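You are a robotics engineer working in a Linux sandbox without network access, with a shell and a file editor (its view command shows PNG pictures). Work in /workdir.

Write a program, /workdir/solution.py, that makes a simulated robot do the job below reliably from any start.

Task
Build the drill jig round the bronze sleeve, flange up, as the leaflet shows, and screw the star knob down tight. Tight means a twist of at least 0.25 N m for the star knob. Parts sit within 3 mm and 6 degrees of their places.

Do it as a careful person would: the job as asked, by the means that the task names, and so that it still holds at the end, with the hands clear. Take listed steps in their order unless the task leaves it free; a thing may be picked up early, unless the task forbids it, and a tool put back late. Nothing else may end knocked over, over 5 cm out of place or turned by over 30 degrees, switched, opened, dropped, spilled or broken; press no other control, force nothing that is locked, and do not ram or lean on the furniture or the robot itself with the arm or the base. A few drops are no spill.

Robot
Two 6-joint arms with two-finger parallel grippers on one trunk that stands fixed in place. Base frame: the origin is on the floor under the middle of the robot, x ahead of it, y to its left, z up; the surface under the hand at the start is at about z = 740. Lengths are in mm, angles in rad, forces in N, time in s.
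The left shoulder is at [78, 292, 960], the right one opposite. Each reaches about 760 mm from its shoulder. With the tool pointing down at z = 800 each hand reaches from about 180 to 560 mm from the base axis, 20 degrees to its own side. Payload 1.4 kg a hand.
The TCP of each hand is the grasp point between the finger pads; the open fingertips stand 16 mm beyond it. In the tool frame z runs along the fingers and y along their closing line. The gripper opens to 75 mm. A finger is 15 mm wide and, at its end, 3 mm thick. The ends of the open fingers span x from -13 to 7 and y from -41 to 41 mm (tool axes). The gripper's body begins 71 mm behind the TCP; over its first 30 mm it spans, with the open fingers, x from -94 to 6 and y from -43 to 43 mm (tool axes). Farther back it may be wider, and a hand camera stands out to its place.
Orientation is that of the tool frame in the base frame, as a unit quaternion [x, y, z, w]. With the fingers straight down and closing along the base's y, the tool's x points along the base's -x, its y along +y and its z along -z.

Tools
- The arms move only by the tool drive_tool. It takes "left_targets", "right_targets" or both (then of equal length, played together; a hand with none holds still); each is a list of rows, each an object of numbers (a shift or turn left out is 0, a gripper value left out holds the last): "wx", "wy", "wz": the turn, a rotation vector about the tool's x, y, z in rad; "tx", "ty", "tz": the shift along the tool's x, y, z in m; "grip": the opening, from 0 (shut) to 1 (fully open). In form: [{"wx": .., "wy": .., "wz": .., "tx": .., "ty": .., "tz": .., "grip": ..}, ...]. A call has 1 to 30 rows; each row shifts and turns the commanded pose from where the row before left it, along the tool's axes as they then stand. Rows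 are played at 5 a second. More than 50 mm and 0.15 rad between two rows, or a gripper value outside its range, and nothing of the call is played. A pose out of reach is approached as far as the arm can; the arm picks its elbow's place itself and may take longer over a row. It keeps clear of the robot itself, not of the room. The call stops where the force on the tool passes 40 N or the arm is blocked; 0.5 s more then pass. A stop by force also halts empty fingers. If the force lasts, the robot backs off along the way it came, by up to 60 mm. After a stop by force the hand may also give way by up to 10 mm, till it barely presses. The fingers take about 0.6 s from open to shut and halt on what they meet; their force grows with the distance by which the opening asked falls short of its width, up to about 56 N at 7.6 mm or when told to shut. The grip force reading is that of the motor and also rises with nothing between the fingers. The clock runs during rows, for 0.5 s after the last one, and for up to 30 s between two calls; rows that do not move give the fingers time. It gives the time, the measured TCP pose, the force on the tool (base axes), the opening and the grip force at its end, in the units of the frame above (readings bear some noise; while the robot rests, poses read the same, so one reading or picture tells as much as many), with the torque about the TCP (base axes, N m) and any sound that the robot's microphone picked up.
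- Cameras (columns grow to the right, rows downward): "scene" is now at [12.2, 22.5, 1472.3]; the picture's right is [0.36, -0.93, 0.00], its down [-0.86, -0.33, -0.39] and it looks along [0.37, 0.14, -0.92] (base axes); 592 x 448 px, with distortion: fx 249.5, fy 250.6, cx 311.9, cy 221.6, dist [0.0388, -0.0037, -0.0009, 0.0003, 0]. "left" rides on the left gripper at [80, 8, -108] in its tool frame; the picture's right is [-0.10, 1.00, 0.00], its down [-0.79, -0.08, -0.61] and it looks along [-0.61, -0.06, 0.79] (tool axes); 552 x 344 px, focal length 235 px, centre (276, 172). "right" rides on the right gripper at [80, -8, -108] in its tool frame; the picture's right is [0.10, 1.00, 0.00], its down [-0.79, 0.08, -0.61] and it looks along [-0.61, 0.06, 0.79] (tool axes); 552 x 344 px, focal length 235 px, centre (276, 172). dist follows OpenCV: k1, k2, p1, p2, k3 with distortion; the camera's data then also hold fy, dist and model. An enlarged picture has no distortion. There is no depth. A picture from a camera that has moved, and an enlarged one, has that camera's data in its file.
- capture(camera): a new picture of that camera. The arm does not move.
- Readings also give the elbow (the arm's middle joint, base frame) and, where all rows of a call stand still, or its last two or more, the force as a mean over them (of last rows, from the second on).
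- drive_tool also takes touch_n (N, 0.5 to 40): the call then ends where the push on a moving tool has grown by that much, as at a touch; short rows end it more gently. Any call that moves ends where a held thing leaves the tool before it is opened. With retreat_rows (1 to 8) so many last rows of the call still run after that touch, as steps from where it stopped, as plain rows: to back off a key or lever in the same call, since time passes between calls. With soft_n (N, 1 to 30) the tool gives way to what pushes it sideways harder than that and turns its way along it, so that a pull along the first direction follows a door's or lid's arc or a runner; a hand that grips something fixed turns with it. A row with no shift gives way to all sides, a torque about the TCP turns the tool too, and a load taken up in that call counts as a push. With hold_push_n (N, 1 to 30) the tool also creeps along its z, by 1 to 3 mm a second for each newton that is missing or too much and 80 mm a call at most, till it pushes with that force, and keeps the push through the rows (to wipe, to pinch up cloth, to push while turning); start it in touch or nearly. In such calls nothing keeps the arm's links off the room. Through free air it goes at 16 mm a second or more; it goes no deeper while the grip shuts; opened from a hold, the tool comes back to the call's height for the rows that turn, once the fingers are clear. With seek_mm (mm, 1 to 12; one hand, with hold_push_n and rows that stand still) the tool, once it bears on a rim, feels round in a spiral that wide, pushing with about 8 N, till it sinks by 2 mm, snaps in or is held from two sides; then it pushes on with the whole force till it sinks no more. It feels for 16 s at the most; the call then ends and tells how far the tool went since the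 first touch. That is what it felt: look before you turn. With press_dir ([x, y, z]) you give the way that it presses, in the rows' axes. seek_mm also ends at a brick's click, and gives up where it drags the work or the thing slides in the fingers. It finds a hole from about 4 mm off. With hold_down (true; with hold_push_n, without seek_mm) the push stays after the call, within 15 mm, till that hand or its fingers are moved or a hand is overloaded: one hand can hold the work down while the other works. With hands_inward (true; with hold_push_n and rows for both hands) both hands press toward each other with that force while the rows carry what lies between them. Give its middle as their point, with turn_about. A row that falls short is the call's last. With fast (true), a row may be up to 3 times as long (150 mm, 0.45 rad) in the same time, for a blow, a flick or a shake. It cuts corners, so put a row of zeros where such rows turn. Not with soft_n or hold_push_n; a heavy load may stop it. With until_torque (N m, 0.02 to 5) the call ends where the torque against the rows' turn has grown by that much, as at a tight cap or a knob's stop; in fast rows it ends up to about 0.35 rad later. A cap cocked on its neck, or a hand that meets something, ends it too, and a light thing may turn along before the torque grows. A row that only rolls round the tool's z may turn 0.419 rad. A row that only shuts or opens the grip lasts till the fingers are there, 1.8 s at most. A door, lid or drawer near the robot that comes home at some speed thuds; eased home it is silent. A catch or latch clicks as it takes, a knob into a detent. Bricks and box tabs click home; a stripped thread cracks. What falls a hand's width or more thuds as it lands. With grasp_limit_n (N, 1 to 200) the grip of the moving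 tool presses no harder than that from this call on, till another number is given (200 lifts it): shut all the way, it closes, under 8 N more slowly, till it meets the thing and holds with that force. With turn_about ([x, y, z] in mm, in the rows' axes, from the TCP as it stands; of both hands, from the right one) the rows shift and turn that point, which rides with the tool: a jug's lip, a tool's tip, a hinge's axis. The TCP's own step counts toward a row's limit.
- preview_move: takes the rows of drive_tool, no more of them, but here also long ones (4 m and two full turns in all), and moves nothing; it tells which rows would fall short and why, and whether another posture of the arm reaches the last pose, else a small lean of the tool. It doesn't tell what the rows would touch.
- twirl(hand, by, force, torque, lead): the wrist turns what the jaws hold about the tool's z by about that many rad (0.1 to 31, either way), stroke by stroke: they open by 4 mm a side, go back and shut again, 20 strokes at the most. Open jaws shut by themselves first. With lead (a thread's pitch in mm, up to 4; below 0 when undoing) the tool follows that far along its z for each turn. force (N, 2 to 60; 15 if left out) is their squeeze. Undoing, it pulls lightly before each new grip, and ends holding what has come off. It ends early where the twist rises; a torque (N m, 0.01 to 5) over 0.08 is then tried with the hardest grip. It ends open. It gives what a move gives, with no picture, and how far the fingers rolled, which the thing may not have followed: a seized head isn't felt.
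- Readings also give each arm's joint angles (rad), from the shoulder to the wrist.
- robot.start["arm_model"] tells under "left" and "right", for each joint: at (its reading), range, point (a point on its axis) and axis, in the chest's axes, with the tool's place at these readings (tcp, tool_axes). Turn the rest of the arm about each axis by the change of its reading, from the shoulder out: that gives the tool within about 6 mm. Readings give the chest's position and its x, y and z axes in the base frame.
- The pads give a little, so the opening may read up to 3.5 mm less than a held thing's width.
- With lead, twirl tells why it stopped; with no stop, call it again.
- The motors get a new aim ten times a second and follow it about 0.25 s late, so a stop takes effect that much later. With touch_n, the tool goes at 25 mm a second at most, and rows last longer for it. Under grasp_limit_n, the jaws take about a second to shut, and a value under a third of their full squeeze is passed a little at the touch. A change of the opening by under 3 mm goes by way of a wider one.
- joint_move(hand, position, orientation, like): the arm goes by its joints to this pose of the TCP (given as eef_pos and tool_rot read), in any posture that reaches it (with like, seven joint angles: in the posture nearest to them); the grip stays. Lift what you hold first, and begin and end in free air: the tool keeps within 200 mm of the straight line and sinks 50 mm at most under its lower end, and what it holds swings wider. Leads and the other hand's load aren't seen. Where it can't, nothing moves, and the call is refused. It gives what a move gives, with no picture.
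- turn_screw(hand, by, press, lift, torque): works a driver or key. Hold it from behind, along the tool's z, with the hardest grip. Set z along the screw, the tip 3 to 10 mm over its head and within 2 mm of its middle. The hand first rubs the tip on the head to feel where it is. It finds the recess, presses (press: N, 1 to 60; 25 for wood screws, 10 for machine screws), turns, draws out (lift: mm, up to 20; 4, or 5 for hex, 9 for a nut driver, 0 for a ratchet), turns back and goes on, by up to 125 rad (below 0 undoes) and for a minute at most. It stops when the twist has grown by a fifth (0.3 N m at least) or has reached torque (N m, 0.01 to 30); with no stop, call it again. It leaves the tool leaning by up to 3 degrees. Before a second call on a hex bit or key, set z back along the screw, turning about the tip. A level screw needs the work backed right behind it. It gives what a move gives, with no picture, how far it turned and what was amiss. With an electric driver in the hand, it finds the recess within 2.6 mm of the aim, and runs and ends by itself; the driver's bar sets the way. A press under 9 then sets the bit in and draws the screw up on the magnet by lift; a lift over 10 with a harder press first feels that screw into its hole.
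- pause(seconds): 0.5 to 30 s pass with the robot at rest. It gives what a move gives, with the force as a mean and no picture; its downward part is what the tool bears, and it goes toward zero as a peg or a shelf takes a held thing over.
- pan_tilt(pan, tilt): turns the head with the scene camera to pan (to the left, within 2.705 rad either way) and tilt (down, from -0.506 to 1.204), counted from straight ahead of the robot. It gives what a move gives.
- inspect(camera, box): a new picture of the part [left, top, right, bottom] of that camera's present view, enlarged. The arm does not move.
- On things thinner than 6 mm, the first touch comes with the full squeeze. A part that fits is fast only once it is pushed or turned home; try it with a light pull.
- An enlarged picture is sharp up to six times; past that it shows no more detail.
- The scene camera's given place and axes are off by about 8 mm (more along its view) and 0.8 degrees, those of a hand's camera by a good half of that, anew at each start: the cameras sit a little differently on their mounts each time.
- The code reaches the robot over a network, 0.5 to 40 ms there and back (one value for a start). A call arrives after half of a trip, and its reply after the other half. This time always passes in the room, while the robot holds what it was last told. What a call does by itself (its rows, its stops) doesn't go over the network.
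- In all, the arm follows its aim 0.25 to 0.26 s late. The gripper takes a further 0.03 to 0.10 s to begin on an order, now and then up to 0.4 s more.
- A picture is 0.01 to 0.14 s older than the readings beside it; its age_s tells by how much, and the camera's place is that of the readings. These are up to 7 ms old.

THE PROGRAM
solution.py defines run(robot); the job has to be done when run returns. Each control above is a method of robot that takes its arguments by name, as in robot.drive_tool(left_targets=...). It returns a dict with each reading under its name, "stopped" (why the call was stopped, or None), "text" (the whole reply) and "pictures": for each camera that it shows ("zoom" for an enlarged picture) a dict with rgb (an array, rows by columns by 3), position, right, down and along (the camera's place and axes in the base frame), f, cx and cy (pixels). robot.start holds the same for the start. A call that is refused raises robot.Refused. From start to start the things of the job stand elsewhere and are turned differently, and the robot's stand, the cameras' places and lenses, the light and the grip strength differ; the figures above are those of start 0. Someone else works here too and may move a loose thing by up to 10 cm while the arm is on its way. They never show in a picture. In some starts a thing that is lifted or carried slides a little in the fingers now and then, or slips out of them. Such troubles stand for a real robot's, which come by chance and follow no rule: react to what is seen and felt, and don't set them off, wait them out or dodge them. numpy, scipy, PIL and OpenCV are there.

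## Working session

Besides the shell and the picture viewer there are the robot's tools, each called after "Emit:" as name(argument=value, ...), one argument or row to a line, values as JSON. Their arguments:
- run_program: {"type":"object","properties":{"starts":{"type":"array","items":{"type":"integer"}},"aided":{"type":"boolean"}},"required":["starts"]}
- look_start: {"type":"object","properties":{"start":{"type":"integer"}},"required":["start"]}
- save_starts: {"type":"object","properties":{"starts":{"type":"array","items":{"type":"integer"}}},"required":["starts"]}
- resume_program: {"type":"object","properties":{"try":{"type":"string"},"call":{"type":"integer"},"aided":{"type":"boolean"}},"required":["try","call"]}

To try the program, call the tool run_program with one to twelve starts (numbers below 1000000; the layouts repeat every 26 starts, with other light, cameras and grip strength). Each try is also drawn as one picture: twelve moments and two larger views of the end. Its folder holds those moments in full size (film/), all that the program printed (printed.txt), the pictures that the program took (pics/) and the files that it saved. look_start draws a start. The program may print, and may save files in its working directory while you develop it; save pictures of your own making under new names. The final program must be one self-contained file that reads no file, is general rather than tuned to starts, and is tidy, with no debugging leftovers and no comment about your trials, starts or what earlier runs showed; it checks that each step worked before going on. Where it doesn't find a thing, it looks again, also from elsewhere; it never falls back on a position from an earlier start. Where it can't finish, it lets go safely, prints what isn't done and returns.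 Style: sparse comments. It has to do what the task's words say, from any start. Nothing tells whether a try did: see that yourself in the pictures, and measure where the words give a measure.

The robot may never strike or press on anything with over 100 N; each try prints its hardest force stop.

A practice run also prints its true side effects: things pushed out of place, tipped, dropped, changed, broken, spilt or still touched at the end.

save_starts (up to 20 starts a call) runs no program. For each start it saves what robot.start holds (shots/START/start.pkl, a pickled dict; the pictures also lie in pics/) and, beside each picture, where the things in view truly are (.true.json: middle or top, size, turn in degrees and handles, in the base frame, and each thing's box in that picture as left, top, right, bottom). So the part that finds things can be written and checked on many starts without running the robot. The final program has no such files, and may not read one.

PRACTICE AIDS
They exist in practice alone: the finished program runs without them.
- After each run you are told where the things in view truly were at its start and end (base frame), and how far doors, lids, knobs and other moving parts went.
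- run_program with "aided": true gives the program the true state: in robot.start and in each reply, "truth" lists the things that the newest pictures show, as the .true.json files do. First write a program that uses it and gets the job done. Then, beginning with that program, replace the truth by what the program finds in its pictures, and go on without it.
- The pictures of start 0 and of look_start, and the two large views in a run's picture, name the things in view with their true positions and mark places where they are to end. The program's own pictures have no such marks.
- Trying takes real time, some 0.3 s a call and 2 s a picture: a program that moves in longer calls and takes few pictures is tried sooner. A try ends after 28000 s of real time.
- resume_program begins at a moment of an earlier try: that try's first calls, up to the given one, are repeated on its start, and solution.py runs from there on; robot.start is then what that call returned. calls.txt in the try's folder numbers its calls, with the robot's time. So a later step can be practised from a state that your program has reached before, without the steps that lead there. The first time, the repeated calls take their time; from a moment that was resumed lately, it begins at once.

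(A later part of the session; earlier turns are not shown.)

```bash
cd /workdir/dev; cat kin.py vis.py parts.py
```

```text
from collections import Counter, namedtuple
from functools import lru_cache

import cv2
import numpy as np
from scipy.optimize import least_squares
from scipy.spatial import ConvexHull, cKDTree
from scipy.spatial.transform import Rotation as Rot

UP = np.array([0.0, 0.0, 1.0])
SIDE = {"left": 1.0, "right": -1.0}
UPPER, FORE, FORE_BEND = 264.0, 252.24, 0.2402
WRIST, HAND, HAND_OFF = 73.9, 166.4, 44.0
Q_LOW = np.array([-2.5, -1.53, 0.30, -1.535, -1.5, -2.059])
Q_HIGH = np.array([2.5, 2.05, 3.05, 1.535, 1.5, 2.059])


def rot(v):
    return Rot.from_rotvec(v).as_matrix()


def rotvec(R):
    return Rot.from_matrix(R).as_rotvec()


def rx(a):
    c, s = np.cos(a), np.sin(a)
    return np.array([[1, 0, 0], [0, c, -s], [0, s, c]])


def ry(a):
    c, s = np.cos(a), np.sin(a)
    return np.array([[c, 0, s], [0, 1, 0], [-s, 0, c]])


def rz(a):
    c, s = np.cos(a), np.sin(a)
    return np.array([[c, -s, 0], [s, c, 0], [0, 0, 1]])


def pose(R=None, p=(0, 0, 0)):
    T = np.eye(4)
    if R is not None:
        T[:3, :3] = R
    T[:3, 3] = p
    return T


def inv(T):
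    return pose(T[:3, :3].T, -T[:3, :3].T @ T[:3, 3])


def apply(T, P):
    return np.asarray(P, float) @ T[:3, :3].T + T[:3, 3]


def unit(v):
    return v / np.linalg.norm(v)


def wrap(a, period=2 * np.pi):
    return (a + period / 2) % period - period / 2


def tool_axes(yaw, lean=0.0):
    """Fingers down, camera behind them as seen along yaw, tips leaning forward."""
    return rz(yaw) @ ry(np.pi - lean)


def chain(hand, q):
    """Points and axes of the six joints, and the tool's pose."""
    R = rz(q[0])
    y = R[:, 1]
    p0 = np.array([60.0, 300.0 * SIDE[hand], 960.0])
    p1 = p0 + 20 * R[:, 0]
    p2 = p1 + UPPER * (R @ ry(q[1]))[:, 2]
    p3 = p2 + FORE * (R @ ry(q[1] + q[2] - FORE_BEND))[:, 2]
    R = R @ ry(q[1] + q[2] + q[3])
    p4 = p3 + WRIST * R[:, 2]
    x = R[:, 0]
    R = R @ rx(q[4]) @ rz(q[5])
    T = pose(R, p4 + HAND * R[:, 2] + HAND_OFF * R[:, 0])
    return np.array([p0, p1, p2, p3, p4, p4]), np.array([UP, y, y, y, x, R[:, 2]]), T


def fk(hand, q):
    return chain(hand, q)[2]


def jacobian(hand, q):
    P, A, T = chain(hand, q)
    return np.vstack([np.cross(A, T[:3, 3] - P).T, A.T])


def ik(hand, T, stretch=False):
    R = T[:3, :3]
    w = T[:3, 3] - HAND * R[:, 2] - HAND_OFF * R[:, 0] - [60.0, 300.0 * SIDE[hand], 960.0]
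    yaw = np.arctan2(w[1], w[0])
    L = rz(-yaw) @ R
    pitch = np.arctan2(L[0, 2], L[2, 2]) % (2 * np.pi)
    side = -np.arcsin(np.clip(L[1, 2], -1, 1))
    roll = np.arctan2(L[1, 0], L[1, 1])
    r = np.hypot(w[0], w[1]) - 20 - WRIST * np.sin(pitch)
    z = w[2] - WRIST * np.cos(pitch)
    c = (r * r + z * z - UPPER ** 2 - FORE ** 2) / (2 * UPPER * FORE)
    if abs(c) > 1 and not stretch:
        return None
    c = np.clip(c, -1, 0.998 if stretch else 1)
    bend = np.arccos(c)
    q1 = np.arctan2(r, z) - np.arctan2(FORE * np.sin(bend), UPPER + FORE * c)
    q2 = bend + FORE_BEND
    return np.array([yaw, q1, q2, pitch - q1 - q2, side, roll])


class Picture:
    """One picture; `place` is its camera's pose in whatever frame the things are given in."""

    def __init__(self, data, place=None):
        self.rgb = np.asarray(data["rgb"])
        self.f, self.centre = data["f"], np.array([data["cx"], data["cy"]])
        axes = np.array([data["right"], data["down"], data["along"]]).T
        self.place = pose(Rot.from_matrix(axes).as_matrix(), data["position"]) if place is None else place
        self.size = np.array(self.rgb.shape[1::-1])
        self._smooth = {}

    def project(self, P):
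        c = (np.asarray(P, float) - self.place[:3, 3]) @ self.place[:3, :3]
        return self.centre + self.f * c[..., :2] / np.maximum(c[..., 2:], 1.0)

    def ray(self, uv):
        d = (np.asarray(uv, float) - self.centre) / self.f
        return np.concatenate([d, np.ones_like(d[..., :1])], -1) @ self.place[:3, :3].T

    def on_level(self, uv, z):
        d = self.ray(uv)
        return self.place[:3, 3] + d * ((z - self.place[2, 3]) / np.minimum(d[..., 2:], -1e-3))

    def inside(self, uv, border=0.0):
        return np.all((uv >= border + 0.5) & (uv <= self.size - border - 0.5), -1)

    def channels(self, blur):
        """Log brightness and two log colour ratios."""
        if blur not in self._smooth:
            v = np.log(cv2.GaussianBlur(self.rgb.astype(np.float32), (0, 0), blur) + 12.0)
            self._smooth[blur] = np.dstack([v.mean(2), v[..., 0] - v[..., 1], v[..., 2] - v[..., 1]])
        return self._smooth[blur]

    def sample(self, image, uv):
        flat = (uv.reshape(-1, 2) - 0.5).astype(np.float32)
        n = len(flat)
        flat = np.vstack([flat, np.zeros((-n % 1024, 2), np.float32)]).reshape(-1, 1024, 2)
        out = cv2.remap(image, flat, None, cv2.INTER_LINEAR, borderMode=cv2.BORDER_REPLICATE)
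        return out.reshape(-1, *image.shape[2:])[:n].reshape(*uv.shape[:-1], *image.shape[2:])


def span_in_planes(eye, d, normals, offsets):
    """Where the rays eye + t d lie inside a convex body."""
    rate = d @ normals.T
    rate = np.where(np.abs(rate) < 1e-9, 1e-9, rate)
    t = (offsets - normals @ eye) / rate
    return np.where(rate < 0, t, -np.inf).max(1), np.where(rate > 0, t, np.inf).min(1)


def span_in_tube(eye, d, xy, r):
    o = eye[:2] - xy
    a = (d[:, :2] ** 2).sum(1) + 1e-12
    b = d[:, :2] @ o
    disc = b * b - a * (o @ o - r * r)
    root = np.sqrt(np.maximum(disc, 0))
    return np.where(disc > 0, (-b - root) / a, np.inf), np.where(disc > 0, (-b + root) / a, -np.inf)


LEVELS = np.array([[0, 0, 1.0], [0, 0, -1.0]])


class Shape:
    """Edges and solid bodies of a thing, in its own frame."""

    def __init__(self, height=0.0):
        self.height = height
        self.circles, self.lines, self.tubes, self.bodies = [], [], [], []
        self.skin, self.steps = np.zeros((0, 3)), []

    def circle(self, r, z, weight=1.0, xy=(0, 0)):
        self.circles.append((np.array([*xy, z], float), r, weight))
        return self

    def outline(self, corners, z, weight=1.0):
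        P = np.c_[corners, np.full(len(corners), z)]
        self.lines += [(a, b, weight) for a, b in zip(P, np.roll(P, -1, 0))]
        return self

    def tube(self, r, z0, z1, weight=1.0, bore=0.0, xy=(0, 0)):
        xy = np.array(xy, float)
        self.tubes.append((xy, r, z0, z1, weight))
        self.bodies.append((LEVELS, np.array([z1, -z0]), (xy, r), [(xy, bore)] if bore else []))
        a = np.linspace(0, 2 * np.pi, max(10, int(r)), endpoint=False)
        return self.clothe(xy + r * np.c_[np.cos(a), np.sin(a)], z0, z1)

    def slab(self, corners, z0, z1, holes=()):
        side = np.roll(corners, -1, 0) - corners
        n = np.c_[side[:, 1], -side[:, 0], np.zeros(len(side))] / np.hypot(*side.T)[:, None]
        offsets = np.r_[(n[:, :2] * corners).sum(1), z1, -z0]
        self.bodies.append((np.vstack([n, LEVELS]), offsets, None, [(np.array(xy, float), r) for xy, r in holes]))
        rim = np.vstack([np.linspace(a, a + d, int(np.hypot(*d) / 8) + 1, endpoint=False) for a, d in zip(corners, side)])
        return self.clothe(rim, z0, z1).clothe(np.vstack([rim[::2] * 0.66, rim[::3] * 0.33]), z1, z1)

    def clothe(self, rim, z0, z1):
        levels = np.linspace(z0, z1, int(np.ceil((z1 - z0) / 12)) + 1)
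        self.skin = np.vstack([self.skin] + [np.c_[rim, np.full(len(rim), z)] for z in levels])
        return self

    def hull(self, points):
        planes = np.unique(ConvexHull(points).equations.round(4), axis=0)
        self.bodies.append((planes[:, :3], -planes[:, 3], None, []))
        self.skin = np.vstack([self.skin, points])
        return self

    def add(self, other, shift):
        d = np.array(shift, float)
        self.circles += [(c + d, r, w) for c, r, w in other.circles]
        self.lines += [(a + d, b + d, w) for a, b, w in other.lines]
        self.tubes += [(xy + d[:2], r, z0 + d[2], z1 + d[2], w) for xy, r, z0, z1, w in other.tubes]
        self.bodies += [(n, o + n @ d, round_ and (round_[0] + d[:2], round_[1]), [(xy + d[:2], r) for xy, r in holes])
                        for n, o, round_, holes in other.bodies]
        self.skin = np.vstack([self.skin, other.skin + d])
        return self

    def distance(self, P):
        """A lower bound on how far the nearest of the points is from the solid."""
        best = np.inf
        for normals, offsets, round_, _ in self.bodies:
            d = (normals @ P.T - offsets[:, None]).max(0)
            if round_:
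                d = np.maximum(d, np.hypot(*(P[:, :2] - round_[0]).T) - round_[1])
            best = min(best, d.min(initial=np.inf))
        return best

    def edges(self, eye, step):
        """Points, tangents and weights along all edges, and along the tubes' outlines as seen from eye."""
        lines, out = list(self.lines), []
        for xy, r, z0, z1, weight in self.tubes:
            o = eye[:2] - xy
            if weight and np.hypot(*o) > r:
                for turn in (1, -1):
                    a = np.arctan2(o[1], o[0]) + turn * np.arccos(r / np.hypot(*o))
                    p = xy + r * np.array([np.cos(a), np.sin(a)])
                    lines.append((np.r_[p, z0], np.r_[p, z1], weight))
        for a, b, weight in lines:
            n = max(1, int(np.linalg.norm(b - a) / step))
            s = (np.arange(n)[:, None] + 0.5) / n
            out.append(np.c_[a + s * (b - a), np.tile(unit(b - a), (n, 1)), np.full(n, weight)])
        for c, r, weight in self.circles:
            a = np.linspace(0, 2 * np.pi, max(12, int(2 * np.pi * r / step)), endpoint=False)
            e = np.c_[np.cos(a), np.sin(a), 0 * a]
            out.append(np.c_[c + r * e, np.cross(UP, e), np.full(len(a), weight)])
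        out = np.vstack(out)
        return out[:, :3], out[:, 3:6], out[:, 6]

    def hides(self, eye, P, grow=-0.15):
        d = P - eye
        hidden = np.zeros(len(P), bool)
        for normals, offsets, round_, holes in self.bodies:
            t0, t1 = span_in_planes(eye, d, normals, offsets + grow)
            if round_:
                a, b = span_in_tube(eye, d, round_[0], round_[1] + grow)
                t0, t1 = np.maximum(t0, a), np.minimum(t1, b)
            t1 = np.minimum(t1, 1.0)
            hit = np.maximum(t0, 0.0) < t1
            for xy, r in holes:
                a, b = span_in_tube(eye, d, xy, r - grow)
                hit &= ~((a <= t0) & (b >= t1))
            hidden |= hit
        return hidden


def visible_edges(pic, shape, T, covers, spacing):
    """Edge points of the shape at T that no body of it or of covers (shape, pose, margin) hides."""
    eye = apply(inv(T), pic.place[:3, 3])
    mm_per_px = np.linalg.norm(eye - [0, 0, shape.height / 2]) / pic.f
    P, tangent, weight = shape.edges(eye, max(spacing * mm_per_px, 0.5))
    keep = ~shape.hides(eye, P)
    for other, U, margin in covers:
        back = inv(U)
        keep &= ~other.hides(apply(back, pic.place[:3, 3]), apply(back @ T, P), margin)
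    return P[keep], tangent[keep], weight[keep]


def image_normals(pic, T, P, tangent):
    uv = pic.project(apply(T, P))
    t = pic.project(apply(T, P + 0.1 * tangent)) - uv
    t /= np.linalg.norm(t, axis=1, keepdims=True) + 1e-12
    return uv, np.c_[-t[:, 1], t[:, 0]]


def edge_peaks(pic, uv, normal, reach, blur):
    """Offsets and strengths of the strongest colour steps across each model edge point."""
    pitch = max(0.5, blur / 2)
    s = np.arange(-reach - 2 * pitch, reach + 2.5 * pitch, pitch)
    along = np.c_[normal[:, 1], -normal[:, 0]]
    at = uv[:, None] + s[:, None] * normal[:, None]
    profile = sum(pic.sample(pic.channels(blur), at + k * blur * along[:, None]) for k in (-1.5, 0, 1.5)) / 3
    g = np.linalg.norm(profile[:, 2:] - profile[:, :-2], axis=2) * (np.hypot(blur, 0.8) / (2 * pitch))
    a, b, c = g[:, :-2], g[:, 1:-1], g[:, 2:]
    peak = np.where((b > a) & (b >= c), b, 0)
    offset = s[2:-2] + pitch * 0.5 * (a - c) / np.minimum(a - 2 * b + c, -1e-9)
    best = np.argsort(-peak, 1)[:, :4]
    peak = np.take_along_axis(peak, best, 1)
    return np.where(peak > 0, np.take_along_axis(offset, best, 1), 0), peak ** 2 / (peak ** 2 + EDGE_STEP ** 2)


EDGE_STEP = 0.035


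def nudge(T, x, pivot):
    """Shift T by x[:3] and turn it by x[3:] about its own point pivot, all along its own axes."""
    R = rot(x[3:])
    return T @ pose(R, x[:3] + pivot - R @ pivot)


class Fit:
    def __init__(self, T, support, seen, cov):
        self.T, self.support, self.seen, self.cov = T, support, seen, cov


def fit_shape(pic, shape, T, spread, covers=(), reach=8.0, prior=None, axes=np.eye(3)):
    """Pose of the shape that lays its edges on the picture's edges, searching reach pixels wide.

    spread: how far (mm, rad) it is expected from prior along and about axes."""
    prior = T if prior is None else prior
    pivot = np.array([0, 0, shape.height / 2])
    A = np.kron(np.eye(2), axes.T @ T[:3, :3]) / np.asarray(spread, float)[:, None]
    stiff = A.T @ A
    widths = [w for w in (reach, reach / 1.6, reach / 2.5, reach / 4, reach / 6) if w > 2.6] + [2.5, 2.0]
    for width in widths:
        blur = 2.5 if width > 12 else 1.5 if width > 5 else 0.8
        P, tangent, weight = visible_edges(pic, shape, T, covers, 4.0)
        uv, normal = image_normals(pic, T, P, tangent)
        ok = pic.inside(uv, 3)
        if ok.sum() < 3:
            return Fit(T, 0.0, 0, None)
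        P, uv, normal, weight = P[ok], uv[ok], normal[ok], weight[ok]
        J = np.stack([((pic.project(apply(nudge(T, e, pivot), P)) - uv) * normal).sum(1) / 1e-3
                      for e in 1e-3 * np.eye(6)], 1)
        offset, strength = edge_peaks(pic, uv, normal, width, blur)
        D = inv(prior) @ T
        off_prior = np.r_[apply(D, pivot) - pivot, rotvec(D[:3, :3])]
        x = np.zeros(6)
        for sigma in np.geomspace(width / 2, max(width / 5, 0.5), 5):
            miss = offset - (J @ x)[:, None]
            like = strength * np.exp(-0.5 * (miss / sigma) ** 2)
            share = like / (like.sum(1, keepdims=True) + 0.25) * weight[:, None] / (8 * sigma ** 2)
            H = J.T @ (J * share.sum(1)[:, None]) + stiff
            x = np.linalg.solve(H, J.T @ (share * offset).sum(1) - stiff @ off_prior)
        T = nudge(T, x, pivot)
    hit = (strength * np.exp(-0.5 * ((offset - (J @ x)[:, None]) / 0.9) ** 2)).max(1)
    return Fit(T, float(hit @ weight / weight.sum()), len(weight), np.linalg.inv(H))


def edge_score(pic, uv, normal, blur):
    """How strong the colour step across each point is, 0 to 1."""
    key = ("steps", blur)
    if key not in pic._smooth:
        c = pic.channels(blur)
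        gx, gy = (cv2.Sobel(c, -1, *k, ksize=3, scale=np.hypot(blur, 0.8) / 8) for k in ((1, 0), (0, 1)))
        pic._smooth[key] = np.dstack([(gx * gx).sum(2), 2 * (gx * gy).sum(2), (gy * gy).sum(2)])
    m = pic.sample(pic._smooth[key], uv)
    across = m[..., 0] * normal[:, 0] ** 2 + m[..., 1] * normal[:, 0] * normal[:, 1] + m[..., 2] * normal[:, 1] ** 2
    along = m[..., 0] + m[..., 2] - across
    return np.maximum(across - 2 * along, 0) / (across + EDGE_STEP ** 2) * pic.inside(uv)


def scan(pic, shape, poses, radius, covers=(), keep=3):
    """Slide the shape level from each pose, up to radius; the places where its edges match best."""
    hits = []
    for T in poses:
        P, tangent, weight = visible_edges(pic, shape, T, covers, 3.0)
        if len(P) < 8:
            continue
        pick = np.linspace(0, len(P) - 1, min(len(P), 120)).astype(int)
        P, weight = P[pick], weight[pick]
        normal = image_normals(pic, T, P, tangent[pick])[1]
        W = apply(T, P)
        mm_per_px = np.linalg.norm(W.mean(0) - pic.place[:3, 3]) / pic.f
        blur = 2.5 if np.ptp(pic.project(W), axis=0).max() > 90 else 1.5 if np.ptp(pic.project(W), axis=0).max() > 35 else 0.8
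        step = max(1.2 * blur * mm_per_px, radius / 45)
        g = np.arange(-int(radius / step), int(radius / step) + 1) * step
        shifts = np.stack([*np.meshgrid(g, g, indexing="ij"), np.zeros((len(g),) * 2)], -1)
        score = (edge_score(pic, pic.project(W + shifts[:, :, None]), normal, blur) @ weight / weight.sum()).astype(np.float32)
        tops = np.argwhere(score >= cv2.dilate(score, np.ones((5, 5), np.uint8)))
        for i, j in tops[np.argsort(-score[tuple(tops.T)])[:keep]]:
            hits.append((score[i, j], pose(T[:3, :3], T[:3, 3] + shifts[i, j])))
    return sorted(hits, key=lambda h: -h[0])[:keep]


def search(pic, shape, poses, radius, spread, covers=(), reach=8.0, keep=3, slack=0.0):
    """The best fit from the first pose and from the best places within radius of all.

    slack: what each mm costs that its lowest point ends above or below that of the first pose."""
    starts = poses[:1] + [T for _, T in scan(pic, shape, poses, radius, covers, keep)]
    level = apply(poses[0], shape.skin)[:, 2].min()
    return max((fit_shape(pic, shape, T, spread, covers, reach) for T in starts),
               key=lambda f: f.support - slack * abs(apply(f.T, shape.skin)[:, 2].min() - level))


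def clipped(length, width, cut):
    a, b = length / 2, width / 2
    half = [(a, cut - b), (a, b - cut), (a - cut, b), (cut - a, b)]
    return np.array(half + [(-x, -y) for x, y in half], float)


def drum(r, z0, z1, bevel, bore, mouth, shape=None):
    """A bored cylinder with bevelled rims."""
    s = (shape or Shape(z1)).tube(r, z0 + bevel, z1 - bevel, bore=bore)
    s.circle(r, z0 + bevel).circle(r, z1 - bevel).circle(r - bevel, z1, 0.5).circle(r - bevel, z0, 0.5)
    return s.circle(bore + mouth, z1, 0.7).circle(bore, z1 - mouth).circle(bore + mouth, z0, 0.7).circle(bore, z0 + mouth)


def base_shape():
    s, rim = Shape(120), clipped(160, 90, 12)
    s.slab(rim, 0, 19.4, [((x, 0), 6.7) for x in (-PILLAR_X, PILLAR_X)]).outline(rim, 19.4).outline(rim, 0.8, 0.5)
    for x in (-PILLAR_X, PILLAR_X):
        s.circle(6.2, 19, 1, (x, 0)).circle(7.2, 20, 0.5, (x, 0))
    s.tube(9.6, 20, 87.5).circle(9.6, 20, 0.5).circle(9.6, 87.5).circle(6.5, 91, 0.5)
    return s.tube(5, 87.5, STUD_TOP - 1.2).circle(5, STUD_TOP - 1.2).circle(3.8, STUD_TOP)


def sleeve_shape():
    s = Shape(62).tube(16.8, 0.2, 49, bore=9.7).circle(16.8, 0.2).circle(11, 0, 0.7).circle(9.7, 1.3)
    return drum(29, 49, 62, 1, 9.7, 1.3, s)


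def pillar_shape():
    s = Shape(101).tube(10.5, 13.6, 86.4).circle(10.5, 13.6).circle(10.5, 86.4)
    s.tube(6, 1.5, 13.6).circle(6, 1.5).circle(4.5, 0).circle(6, 13, 0.5)
    return s.tube(6, 86.4, 99.5).circle(6, 99.5).circle(4.5, 101).circle(6, 87.5, 0.5)


def plate_shape():
    holes = [((0, 0), 5.4)] + [((k * x, 0), r) for k in (1, -1) for x, r in ((PILLAR_X, 6.3), (BUSH_X, 5.2))]
    s, rim = Shape(12), clipped(144, 50, 8)
    s.slab(rim, 0.6, 11.4, holes).outline(rim, 11.4).outline(rim, 0.6)
    for xy, r in holes:
        s.circle(r, 10.7, 1, xy).circle(r + 1.3, 12, 0.5, xy).circle(r, 1.3, 1, xy)
    return s


def bush_shape():
    s = Shape(24).tube(5.2, 0.2, 11).circle(5.2, 0.2).circle(2.5, 0, 0.5)
    return drum(8.5, 11, 24, 0.6, 2.5, 1.5, s)


def knob_shape():
    a = np.linspace(0, 2 * np.pi, 60, endpoint=False)
    star = (21 + 2 * np.cos(6 * a))[:, None] * np.c_[np.cos(a), np.sin(a)]
    s = Shape(26).outline(star, 25).outline(star, 13.1).tube(11.8, 0, 13.1, bore=5.3).circle(11.8, 0.5)
    s.circle(5.3, 25.5).circle(5.3, 0.5).tube(19, 13.1, 25, 0, bore=5.3)
    for lobe in star[::10]:
        s.tube(6, 13.1, 25, 0, xy=lobe * 16.8 / 23)
    return s


def holder_shape():
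    rim = clipped(212, 50, 3.7)
    s = Shape(20).slab(rim, 0, 18.5).outline(rim, 18.5).outline(rim, 1.5, 0.5)
    for x in HOLDER_X:
        s.circle(6.5, 20, 1, (x, 0))
    return s


def leaflet_shape():
    face = np.array([[0, -210, 0], [0, 210, 0], [142, 210, 261], [142, -210, 261]], float)
    s = Shape(120).hull(np.vstack([face + [0.5, 0, 0], box([200], (-210, 210), [0])]))
    s.lines = [(a, b, 1.0) for a, b in zip(face, np.roll(face, -1, 0))]
    s.skin = np.array([(k * 14.2, y, k * 26.1) for k in np.arange(0, 10.1, 0.5) for y in range(-210, 211, 14)])
    return s


def box(x, y, z):
    return np.array([(a, b, c) for a in x for b in y for c in z], float)


PILLAR_X, BUSH_X, STUD_TOP, HOLDER_X = 56.0, 22.2, 148.0, (-84, -28, 28, 84)
SHAPES = {"base": base_shape(), "ring": drum(21, 0, 12, 0.6, 10.2, 1.0), "sleeve": sleeve_shape(),
          "pillar": pillar_shape(), "plate": plate_shape(), "bush": bush_shape(),
          "collar": drum(12, 0, 26, 0.6, 5.3, 1.2), "knob": knob_shape(), "holder": holder_shape(),
          "leaflet": leaflet_shape()}
STUD = Shape().tube(9.6, 20, 90).tube(5, 90, STUD_TOP)
# Per kind: width between the fingers, height of the fingertips over its foot, turn after which it looks the same.
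GRIPS = {"base": (19, 68, 0), "ring": (42, 2.5, 0), "sleeve": (58, 47, 0), "pillar": (21, 62, 0),
         "plate": (50, 2.5, np.pi), "bush": (16, 13, 0), "collar": (24, 11, 0), "knob": (41, 11, np.pi / 3)}
WEIGHTS = {"base": 22.0, "ring": 1.0, "sleeve": 5.1, "pillar": 2.3, "plate": 2.2, "bush": 0.2, "collar": 0.7, "knob": 0.3}

# The leaflet's steps: kind, place on the base (x, height of its foot), heights where it has to find a hole or pin.
Step = namedtuple("Step", "kind x seat entries")
STEPS = [Step("ring", 0, 20, (STUD_TOP, 90)), Step("sleeve", 0, 32, (STUD_TOP, 90)),
         Step("pillar", PILLAR_X, 6, (20,)), Step("pillar", -PILLAR_X, 6, (20,)),
         Step("plate", 0, 94, (STUD_TOP, 107)), Step("bush", BUSH_X, 95, (106,)), Step("bush", -BUSH_X, 95, (106,)),
         Step("collar", 0, 106, (STUD_TOP,)), Step("knob", 0, 132, (STUD_TOP,))]


@lru_cache(maxsize=None)
def built(count):
    """The jig's shape after that many steps."""
    s = Shape(120).add(SHAPES["base"], (0, 0, 0))
    for step in STEPS[:count]:
        s.add(SHAPES[step.kind], (step.x, 0, step.seat)).steps.append(step)
    return s


def look_height(step):
    """The height of a part's foot at which it and the fingers are clear of the jig wherever exactly that stands."""
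    return max(step.entries[0] + 20, STUD_TOP + 15 - GRIPS[step.kind][1])


# A finger's outline as its camera sees it, for a shut gripper.
FINGER = np.array([[7.5, 21.3, -48], [7.1, 7.6, -14.6], [7.1, 2.6, 13], [6.4, 0, 13], [-3.7, 0, 13],
                   [-16.8, 0.1, -1.5], [-54.8, 2.8, -43]])


@lru_cache(maxsize=None)
def hand_shape(width, whole=True):
    """The fingers opened to that many mm, in the tool frame; if whole, with body, camera and wrist."""
    s = Shape()
    knuckle = box((-29, 7.1), (0, 7.6), [-14.6])
    for side in (1, -1):
        def placed(P):
            return (P + [0, width / 2, 0]) * [1, side, 1]
        s.hull(placed(np.vstack([box((-3.7, 7.1), (0, 2.8), [15 if whole else 13]), knuckle])))
        s.hull(placed(np.vstack([knuckle, box((-60, 7.5), (0, 21.3), [-48])])))
        s.hull(placed(np.vstack([box((-60, 7.5), (0, 21.3), [-48]), box((-92, 7.5), (0, 24), (-57, -70))])))
        s.lines += [(a, b, 1.0) for a, b in zip(placed(FINGER), placed(FINGER[1:]))]
    if not whole:
        return s
    s.hull(box((-94, 7), (-45, 45), (-68, -101))).hull(box((-78, -10), (-36, 36), (-101, -270)))
    s.hull(box((-17, 80), (-14, 14), (-134, -117)))
    return s.hull(box((-13, 13), (-22, 22), (-14, 17)) @ ry(-0.66).T + [88, 0, -122])
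```

```bash
cd /workdir/dev; cat arm.py see.py
```

```text
TABLE = 740.0
MOUNT = {"left": pose(rot([-0.49606, -0.54801, 1.60175]), [79.8, 7.7, -108.3]),
         "right": pose(rot([-0.53347, -0.48423, 1.4158]), [79.8, -7.7, -108.3])}
FRICTION = np.array([5, 13, 13, 9, 8, 7]) * 1e-3
STIFFNESS = np.array([80, 80, 80, 10, 10, 10]) * 1e3
SHAKE = FRICTION * [1, 1, -1, 1, 1, 1]


class Setback(Exception):
    """A step went wrong in a way that calls for a new look and another go."""


def blend(A, B, s):
    return pose(A[:3, :3] @ rot(s * rotvec(A[:3, :3].T @ B[:3, :3])), A[:3, 3] + s * (B[:3, 3] - A[:3, 3]))


def shifted(T, d):
    return pose(T[:3, :3], T[:3, 3] + d)


def angle_between(A, B):
    return np.linalg.norm(rotvec(A[:3, :3].T @ B[:3, :3]))


def steps_between(A, B, step, turn):
    return int(max(1, np.ceil(np.linalg.norm(B[:3, 3] - A[:3, 3]) / step), np.ceil(angle_between(A, B) / turn)))


def tremble(path, first, last):
    sizes = np.linspace(first, last, len(path))
    return [q + SHAKE * size * (-1) ** k for k, (q, size) in enumerate(zip(path, sizes))] + path[-1:] * 2


class Arm:
    """One arm. Its methods take and give true poses; `offsets` are what its joint readings lack."""

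    def __init__(self, robot, hand):
        self.robot, self.hand = robot, hand
        self.shoulder = np.array([60.0, 300.0 * SIDE[hand]])
        self.offsets, self.mount = np.zeros(6), MOUNT[hand]
        self.finger_mount, self.sightings = None, []
        self.reply = robot.start
        self.opening, self.load = 75, None
        self.force, self.force_at = np.zeros(3), np.zeros(3)
        self.resync()

    def read_pose(self):
        return pose(Rot.from_quat(self.reply[self.hand + "_tool_rot"]).as_matrix(), self.reply[self.hand + "_eef_pos"])

    def read_joints(self):
        return ik(self.hand, self.read_pose(), stretch=True)

    def resync(self):
        self.order, self.trim, self.force = self.read_pose(), np.zeros(6), np.zeros(3)
        self.aim = self.joints()

    def check_order(self):
        """In free air the arm rests near its order; if it does not, a stop has left the robot with another one."""
        free = fk(self.hand, self.read_joints() + self.lead(self.aim, self.force))
        if steps_between(self.order, free, 30, 0.08) > 1:
            print("ORDER", self.order[:3, 3] - free[:3, 3], angle_between(self.order, free))  #D
            self.order, self.trim = free, np.zeros(6)
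            self.play([self.aim] * 4)

    def joints(self):
        return self.read_joints() + self.offsets

    def pose(self):
        return fk(self.hand, self.joints())

    def target(self):
        return fk(self.hand, self.aim)

    def width(self):
        return self.reply[self.hand + "_gripper_width"]

    def solve(self, T, slack=0.02):
        q = ik(self.hand, T)
        if q is None:
            return None
        low, high = np.minimum(q, q - self.offsets), np.maximum(q, q - self.offsets)
        in_range = np.all(low > Q_LOW + slack) and np.all(high < Q_HIGH - slack)
        return q if in_range and self.trunk_room(q) > 0 else None

    def trunk_room(self, q):
        """How far the hand is from the zone where the robot guards its own frame."""
        P = apply(fk(self.hand, q - self.offsets), hand_shape(75).skin)
        return (P[:, 0] + 0.6 * np.maximum(P[:, 2] - 900, 0)).min() - 170

    def nearest(self, T):
        low, high = Q_LOW + np.maximum(self.offsets, 0), Q_HIGH + np.minimum(self.offsets, 0)
        return np.clip(ik(self.hand, T, stretch=True), low, high)

    def lead(self, q, force):
        """How far the soft joints must be led past q to exert that force at the tool's point force_at."""
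        P, axes, T = chain(self.hand, q)
        return np.cross(axes, apply(T, self.force_at) - P) @ force / STIFFNESS

    def play(self, path, opening=None, force=None, **options):
        """Drive through a list of joint angles, one row each, while the exerted force goes over to a new one."""
        if opening is not None:
            self.opening = opening
        forces = np.linspace(self.force, self.force if force is None else force, max(len(path) - 3, 2))
        self.force = forces[-1]
        orders = []
        for k, q in enumerate(path):
            last = orders[-1] if orders else self.order
            lead = self.lead(q, forces[min(k, len(forces) - 1)])
            goal = fk(self.hand, np.clip(q - self.offsets + self.trim + lead, Q_LOW, Q_HIGH))
            n = steps_between(last, goal, 48, 0.145)
            orders += [blend(last, goal, k / n) for k in range(1, n + 1)]
        for first in range(0, len(orders), 30):
            rows = []
            for T in orders[first:first + 30]:
                D = inv(self.order) @ T
                values = np.r_[rotvec(D[:3, :3]), D[:3, 3] / 1000, self.opening / 75]
                rows.append(dict(zip(("wx", "wy", "wz", "tx", "ty", "tz", "grip"), map(float, values))))
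                self.order = T
            self.reply = self.robot.drive_tool(**{self.hand + "_targets": rows}, **options)
            trace(self)  #D
            if self.reply["stopped"] or "out of reach" in self.reply["text"]:
                print("STOP", self.reply["clock"], self.reply["stopped"], [l for l in self.reply["text"].split("\n") if "reach" in l])  #D
                self.resync()
                if self.load and "left the tool" in self.reply["text"]:
                    raise Setback(f"the {self.load.thing.kind} slipped out")
                return False
        self.aim = path[-1]
        return True

    def line(self, A, B, step):
        n = steps_between(A, B, step, 0.1)
        return [self.nearest(blend(A, B, k / n)) for k in range(1, n + 1)]

    def straight(self, T, step=20.0, **options):
        return self.play(self.line(self.target(), T, step), **options)

    def ease(self, T, step=2.5, size=1.2, force=None):
        """A slow straight move with a tremble that keeps the joints from sticking."""
        path = self.line(self.target(), T, step)
        return self.play(tremble(path + path[-1:] * 4, size, size), force=force)

    def settle(self, T, tip=(0, 0, 0), within=0.6, level=2.0, first=2.4):
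        """Come to rest at T, till the point tip of the tool is that near its place sideways and in height."""
        q = self.nearest(T)
        T = fk(self.hand, q)
        path = self.line(self.target(), T, 10) + tremble([q] * int(first * 5), first, 0.5)
        for _ in range(7):
            if not self.play(path):
                return False
            now = self.pose()
            miss = apply(now, tip) - apply(T, tip)
            turn = angle_between(now, T)
            if np.hypot(*miss[:2]) < within and abs(miss[2]) < level and turn < 0.015:
                break
            self.trim = np.clip(self.trim + 0.8 * (q - self.joints()), -0.1, 0.1)
            path = tremble([q] * 4, 1.3, 0.9)
        SETTLE.append((_, within, *miss, turn, q[2]))  #D
        return True

    def grip(self, opening, **options):
        return self.play([self.aim] * 4, opening, **options)

    def photo(self, box):
        pic = Picture(self.robot.inspect(camera=self.hand, box=[float(v) for v in box])["pictures"]["zoom"])
        pic.joints, pic.tool = self.read_joints(), self.pose()
        pic.place = pic.tool @ self.mount
        return pic

    def zoom(self, points, margin=12.0):
        """An enlarged picture that holds the points and a margin in mm round them."""
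        local = apply(inv(self.pose() @ self.mount), points)
        depth = np.maximum(local[:, 2:], 30.0)
        uv, pad = [276, 172] + 235 * local[:, :2] / depth, 235 * margin / depth
        frame = np.array([552.0, 344.0])
        low, high = np.clip((uv - pad).min(0), 0, frame), np.clip((uv + pad).max(0), 0, frame)
        size = frame * np.clip(((high - low) / frame).max(), 1 / 6, 1)
        corner = np.clip((low + high - size) / 2, 0, frame - size)
        return self.photo([*corner, *(corner + size)])

    def find_fingers(self):
        """How the camera sits on the gripper, from the open fingers' outlines."""
        pic = self.photo([156, 100, 396, 250])
        pic.place = MOUNT[self.hand]
        fingers = Shape()
        fingers.lines = hand_shape(75).lines
        fits = [fit_shape(pic, fingers, T, [4, 4, 4, 0.004, 0.004, 0.004], reach=10, prior=np.eye(4))
                for _, T in scan(pic, fingers, [pose(p=[0, 0, z]) for z in range(-12, 13, 3)], 14)]
        best = max(fits, key=lambda f: f.support)
        print("fingers", self.hand, round(best.support, 2), best.T[:3, 3])  #D
        if best.support > 0.7:
            self.mount = self.finger_mount = inv(best.T) @ MOUNT[self.hand]
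        return best.support > 0.7

    def calibrate(self):
        """Joint offsets that make all sightings show a base that stands still and upright on the table."""
        stands = list({id(s.stand): s.stand for s in self.sightings}.values())

        def mount(x):
            return pose(rot(x[6:9] * 0.005)) @ self.finger_mount

        def misses(x):
            out = [x]
            for s in self.sightings:
                k = 9 + 3 * [id(p) for p in stands].index(id(s.stand))
                T, mm, rad = s.stand
                base = T @ pose(rz(x[k + 2] * rad), [x[k] * mm, x[k + 1] * mm, 0])
                D = inv(base) @ fk(self.hand, s.joints + x[:6] * 0.035) @ mount(x) @ s.in_camera
                out.append(s.weight @ np.r_[apply(D, 60 * UP) - 60 * UP, rotvec(D[:3, :3])])
            return np.concatenate(out)

        found = least_squares(misses, np.zeros(9 + 3 * len(stands)), loss="soft_l1", f_scale=2.0)
        self.aim = self.aim + found.x[:6] * 0.035 - self.offsets
        self.offsets, self.mount = found.x[:6] * 0.035, mount(found.x)
        return np.abs(found.fun[len(found.x):]).max()


# Log brightness and log colour ratios (red, blue to green), all relative to the wooden table.
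TINTS = {"wood": (0, 0, 0), "shade": (-0.6, 0, 0.03), "green": (-0.3, -0.34, 0.18), "black": (-0.9, -0.19, 0.35),
         "bronze": (-0.4, 0.21, -0.23), "gold": (-0.45, 0.04, -0.55), "blue": (-0.33, -0.6, 0.85),
         "steel": (-0.15, -0.18, 0.3), "red": (-0.55, 0.85, 0.19), "white": (0.18, -0.14, 0.2)}
# Per kind: its tints, the thinnest and the least of them that counts (mm, square mm), the tilts it can lie at.
Look = namedtuple("Look", "tints thinnest least tilts")
LOOKS = {"base": Look(["green"], 9, 2500, ()), "holder": Look(["white", "steel"], 25, 4000, ()),
         "plate": Look(["blue"], 5, 2000, ()), "sleeve": Look(["bronze", "gold"], 9, 900, (1.33, np.pi)),
         "knob": Look(["red"], 5, 300, (0.94, 1.57, np.pi)), "ring": Look(["black"], 4, 250, (1.57,)),
         "pillar": Look(["steel", "white"], 3, 300, (1.57, 1.36)), "collar": Look(["steel", "white", "black"], 2, 120, (1.57,)),
         "bush": Look(["gold"], 2, 40, (1.57, np.pi))}
REVERSIBLE = ("ring", "pillar", "collar")
SWIVELS = {"knob": (0, -0.26, 0.26, 0.52), "plate": (0, -0.12, 0.12), "base": (0, -0.12, 0.12)}
SCENE_DOUBT, ASTRAY = 14.0, 100.0
MIDDLE = np.array([[[280, -300]], [[600, -300]], [[600, 400]], [[280, 400]]], np.float32)


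def yaw_of(T):
    return np.arctan2(-T[0, 1], T[1, 1])


def upright(T, z=TABLE):
    return pose(rz(yaw_of(T)), [T[0, 3], T[1, 3], z])


class Thing:
    """Something on the table; `doubt` is how many mm its place may be off."""

    def __init__(self, kind, T, shape=None):
        self.kind, self.shape, self.T, self.doubt = kind, shape or SHAPES[kind], T, SCENE_DOUBT
        self.width, self.tips, self.period = GRIPS.get(kind, (0, 0, np.pi))

    def points(self):
        return apply(self.T, self.shape.skin)

    def middle(self):
        return apply(self.T, UP * self.shape.height / 2)

    def standing(self):
        return self.T[2, 2] > 0.95

    def lying(self):
        return abs(self.T[2, 2]) < 0.95

    def level(self):
        """Its pose with the y axis level, and without the small tilt that a fit leaves."""
        axis = self.T[:3, 2]
        if self.lying():
            return pose(rz(np.arctan2(axis[1], axis[0])) @ ry(np.arccos(axis[2])), self.T[:3, 3])
        return upright(self.T, self.T[2, 3]) @ pose(ry(np.pi * (axis[2] < 0)))

    def turns(self):
        """The turns of its level frame that leave it the same to the fingers."""
        if not self.lying():
            return [pose(rz(a)) for a in np.arange(0, 6.28, self.period or np.pi / 12)]
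        ends = [np.eye(4)] + [pose(ry(np.pi), self.shape.height * UP)] * (self.kind in REVERSIBLE)
        return [end @ pose(rz(a)) for end in ends for a in (0, np.pi)]

    def gape(self, spare):
        return min(self.width + spare + 5 * (self.kind == "knob" and self.lying()), 75)


def resting(shape, xy, yaw, tilt=0.0, level=TABLE, spin=0.0):
    """The shape lying on the level with its middle over xy."""
    R = rz(yaw) @ ry(tilt) @ rz(spin)
    return pose(R, np.r_[xy - R[:2, 2] * shape.height / 2, level - (shape.skin @ R[2]).min() * bool(tilt)])


def settled(shape, T, tilt):
    """Where a part that is let go of at T comes to rest at that tilt."""
    low = apply(T, shape.skin)[:, 2].min()
    if not tilt:
        return upright(T, min(T[2, 3], low))
    return resting(shape, apply(T, UP * shape.height / 2)[:2], np.arctan2(T[1, 2], T[0, 2]), tilt, low, np.pi / 6)


def fallen_fit(pic, kind, xy, levels, radius, covers):
    """The best fit of a part that lies or stands on its head near xy."""
    shape, fits = SHAPES[kind], [Fit(np.eye(4), 0.0, 0, None)]
    for tilt in LOOKS[kind].tilts:
        yaws = np.arange(0, 1.0 if kind == "knob" else 0.1, 0.26) if tilt == np.pi else np.arange(0, 6.2, np.pi / 12)
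        yaws = yaws[:12] if kind in REVERSIBLE and tilt == 1.57 else yaws
        poses = [resting(shape, xy, a, tilt, z, np.pi / 6) for z in levels for a in yaws]
        give = 0.015 if tilt == np.pi else 0.06
        fits.append(search(pic, shape, poses, radius, [radius, radius, 6, give, give, 0.2], covers, slack=0.004))
    return max(fits, key=lambda f: f.support)


class Plan:
    """Pictures taken from one place, merged into a view straight down and sorted by tint."""

    def __init__(self, pics, table, low=(130, -700), high=(900, 780), scale=0.8):
        eye, self.scale = pics[0].place[:3, 3], scale
        cols, rows = (np.subtract(high, low)[::-1] / scale).astype(int)
        self.pic = Picture({"rgb": np.zeros((rows, cols, 3), np.uint8), "f": (eye[2] - TABLE) / scale,
                            "cx": (high[1] - eye[1]) / scale, "cy": (high[0] - eye[0]) / scale,
                            "right": [0, -1, 0], "down": [-1, 0, 0], "along": -UP, "position": eye})
        self.ground = self.pic.on_level(np.dstack(np.meshgrid(np.arange(cols), np.arange(rows))) + 0.5, TABLE)
        for pic in pics:
            uv = pic.project(self.ground)
            inside = pic.inside(uv, 2)
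            self.pic.rgb[inside] = cv2.remap(pic.rgb, (uv - 0.5).astype(np.float32), None, cv2.INTER_LINEAR)[inside]
        c = self.pic.channels(0.8)
        top = c[self.free(MIDDLE if table is None else table, [])][::5]
        if len(top) > 100:
            yellowish = np.percentile(top[:, 2], 25)
            c = c - np.median(top[np.abs(top[:, 2] - yellowish) <= 0.1], 0)
        self.tint = np.argmin([np.square(c - np.float32(t)) @ np.float32([0.04, 1, 1]) for t in TINTS.values()], 0)

    def mask(self, *tints):
        return np.isin(self.tint, [list(TINTS).index(t) for t in tints])

    def blobs(self, mask, thinnest, least):
        """Table points of each large patch of the mask, the largest first."""
        disc = cv2.getStructuringElement(cv2.MORPH_ELLIPSE, (int(thinnest / self.scale) | 1,) * 2)
        mask = cv2.morphologyEx(mask.astype(np.uint8), cv2.MORPH_CLOSE, np.ones((3, 3), np.uint8))
        _, index, stats, _ = cv2.connectedComponentsWithStats(cv2.morphologyEx(mask, cv2.MORPH_OPEN, disc))
        order = [k for k in np.argsort(-stats[:, 4]) if k and stats[k, 4] * self.scale ** 2 > least]
        return [self.ground[index == k] for k in order[:8]]

    def table(self):
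        """The table's outline."""
        patches = self.blobs(self.mask("wood", "shade"), 9, 30000)
        if not patches:
            raise Setback("the table is not seen")
        return cv2.convexHull(np.vstack(patches)[::7, :2].astype(np.float32))

    def free(self, table, things):
        """Where the picture shows the table top, well clear of the things."""
        mask = np.zeros(self.ground.shape[:2], np.uint8)
        cv2.fillConvexPoly(mask, self.pic.project(np.c_[table[:, 0], np.full(len(table), TABLE)]).astype(np.int32), 1)
        mask = (cv2.erode(mask, np.ones((7, 7), np.uint8)) > 0) & self.pic.rgb.any(2)
        for thing in things:
            mask &= ~self.silhouette(thing, 20.0)
        return mask

    def silhouette(self, thing, margin):
        mask, uv, back = np.zeros(self.ground.shape[:2], bool), self.pic.project(thing.points()), inv(thing.T)
        (u0, v0), (u1, v1) = np.clip([uv.min(0) - 12 - 2 * margin, uv.max(0) + 12 + 2 * margin], 0, 4000).astype(int)
        ground = self.ground[v0:v1, u0:u1]
        hidden = thing.shape.hides(apply(back, self.pic.place[:3, 3]), apply(back, ground.reshape(-1, 3)), margin)
        mask[v0:v1, u0:u1] = hidden.reshape(ground.shape[:2])
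        return mask

    def jig_mask(self, jig, tints):
        """Where the picture shows the jig's stud, or one of its parts that has one of these tints."""
        pieces = [Thing("stud", jig.T, STUD)] + [Thing(step.kind, jig.T @ pose(p=[step.x, 0, step.seat])) for step in jig.shape.steps]
        return np.any([self.silhouette(t, 3.5) for t in pieces if t.kind == "stud" or set(tints) & set(LOOKS[t.kind].tints)], 0)

    def leaflet(self, table):
        """The stand with the leaflet, from the foot of the one large patch that is no wood."""
        shape = SHAPES["leaflet"]
        for patch in self.blobs(self.free(table, []) & ~self.mask("wood", "shade"), 60, 30000):
            if np.ptp(patch[:, 1]) > 350 and patch[:, 0].min() > 450:
                foot = patch[patch[:, 0] < patch[:, 0].min() + 90].mean(0) - [45, 0, 0]
                poses = [pose(rz(a), foot) for a in np.arange(-0.4, 0.41, 0.04)]
                return [Thing("leaflet", search(self.pic, shape, poses, 110, [30, 30, 0.01, 1e-4, 1e-4, 0.1], reach=14).T)]
        return []

    def things(self, table, known, wanted, hints, hands):
        """The wanted things (a list of kinds) that the picture shows beside the known ones; hints were seen before."""
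        free, found = self.free(table, hands + [t for t in known if t.kind == "leaflet"]), []
        masks = [(t, self.silhouette(t, 2.5)) for t in known]
        for kind, look in LOOKS.items():
            if kind not in wanted:
                continue
            earlier = [t for t in hints if t.kind == kind]
            shape = earlier[0].shape if earlier else SHAPES[kind]
            hiding = [(t.shape, t.T, 1.0) for t in known + found + hands]
            fits = [(0.1, search(self.pic, shape, [t.T], 30, [30, 30, 6, 0.01, 0.01, 0.1], hiding))
                    for t in earlier if t.doubt < ASTRAY and not (kind == "pillar" and t.standing())]
            for holder in [t for t in known + found if t.kind == "holder" and kind == "pillar"]:
                fits += [(0.1, search(self.pic, shape, [holder.T @ pose(p=[x, 0, 6])], 4, [3, 3, 2, 0.015, 0.015, 1e-4], hiding, 4, 1))
                         for x in HOLDER_X]
            if sum(f.support > 0.6 for _, f in fits) < wanted.count(kind):
                mask = free & self.mask(*look.tints)
                for thing, taken in masks:
                    mask &= ~(self.jig_mask(thing, look.tints) if thing.kind == "base" else taken)
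                fits += [(0.0, self.fit_patch(kind, shape, patch, hiding, earlier)) for patch in self.blobs(mask, look.thinnest, look.least)
                         if len(patch) * self.scale ** 2 < 30 * look.least]
            rated = [(self.rate(thing, fit, hiding), bonus, thing) for bonus, fit in fits for thing in [Thing(kind, fit.T, shape)]]
            for score, bonus, thing in sorted(rated, key=lambda r: -r[0] - r[1]):
                apart = all(np.linalg.norm(thing.middle() - t.middle()) > 15 for t in known + found)
                if score > 0.5 - 0.1 * thing.lying() and apart and [t.kind for t in found].count(kind) < wanted.count(kind):
                    masks.append((thing, self.silhouette(thing, 2.5)))
                    found.append(thing)
        return found

    def rate(self, thing, fit, hiding):
        """Slide the thing along the line of sight on to the table; how well edges and tints bear it out."""
        eye, low = self.pic.place[:3, 3], thing.points()[:, 2].min() - 6 * (thing.kind == "pillar" and thing.standing())
        thing.T = shifted(thing.T, (thing.T[:3, 3] - eye) * (TABLE - low) / (low - eye[2]))
        tinted = ~self.mask("wood", "shade") if thing.kind == "base" else self.mask(*LOOKS[thing.kind].tints)
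        own, band = self.silhouette(thing, -1.0), self.silhouette(thing, 7.0) & ~self.silhouette(thing, 2.0)
        shares = []
        for part in (own, band):
            points = self.pic.on_level(np.argwhere(part)[:, ::-1] + 0.5, thing.middle()[2] + 5)
            shown = ~np.any([shape.hides(apply(inv(T), eye), apply(inv(T), points), 1.0) for shape, T, _ in hiding], 0)
            shares.append((tinted[part] & shown).sum() / (shown.sum() + 0.15 * len(points) + 1))
        contrast = shares[0] - shares[1] * (not thing.standing())
        LOG.append((thing.kind, round(fit.support, 2), fit.seen, fit.T[:3, 3].round(), round(fit.T[2, 2], 1), contrast))  #D
        return (fit.support - 0.1 * (not thing.standing())) * min(1, contrast / 0.4) * (fit.seen > 15)

    def fit_patch(self, kind, shape, patch, hiding, earlier):
        centre, (a, b), angle = cv2.minAreaRect(patch[:, :2].astype(np.float32))
        yaw = np.radians(angle + 90 * (a < b))
        height = 15 if kind == "base" else 10 if kind == "pillar" else 0.6 * shape.height
        xy = self.pic.on_level(self.pic.project(np.r_[centre, TABLE]), TABLE + height)[:2]
        yaws = {"knob": np.arange(0, 1, 0.26), "plate": yaw + np.array([0, -0.1, 0.1]), "holder": yaw + np.array([0, -0.1, 0.1]),
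                "base": yaw + np.array([0, -0.15, 0.15, -0.3, 0.3])}.get(kind, [0.0])
        if kind == "base" and earlier:
            yaws = yaw_of(earlier[0].T) + np.arange(-1.5, 1.51, 0.125)
        radius = 45 if kind in ("base", "holder", "pillar") else 16
        spread = [radius, radius, 6, 0.01, 0.01, 0.2 if len(yaws) > 1 else 1e-4]
        best = search(self.pic, shape, [resting(shape, xy, a) for a in yaws], radius, spread, hiding)
        if best.support < 0.72 or kind == "pillar":
            fallen = fallen_fit(self.pic, kind, xy, [TABLE], radius, hiding)
            best = fallen if fallen.support > best.support + (-0.04 if kind == "pillar" else 0.04) else best
        return best
```

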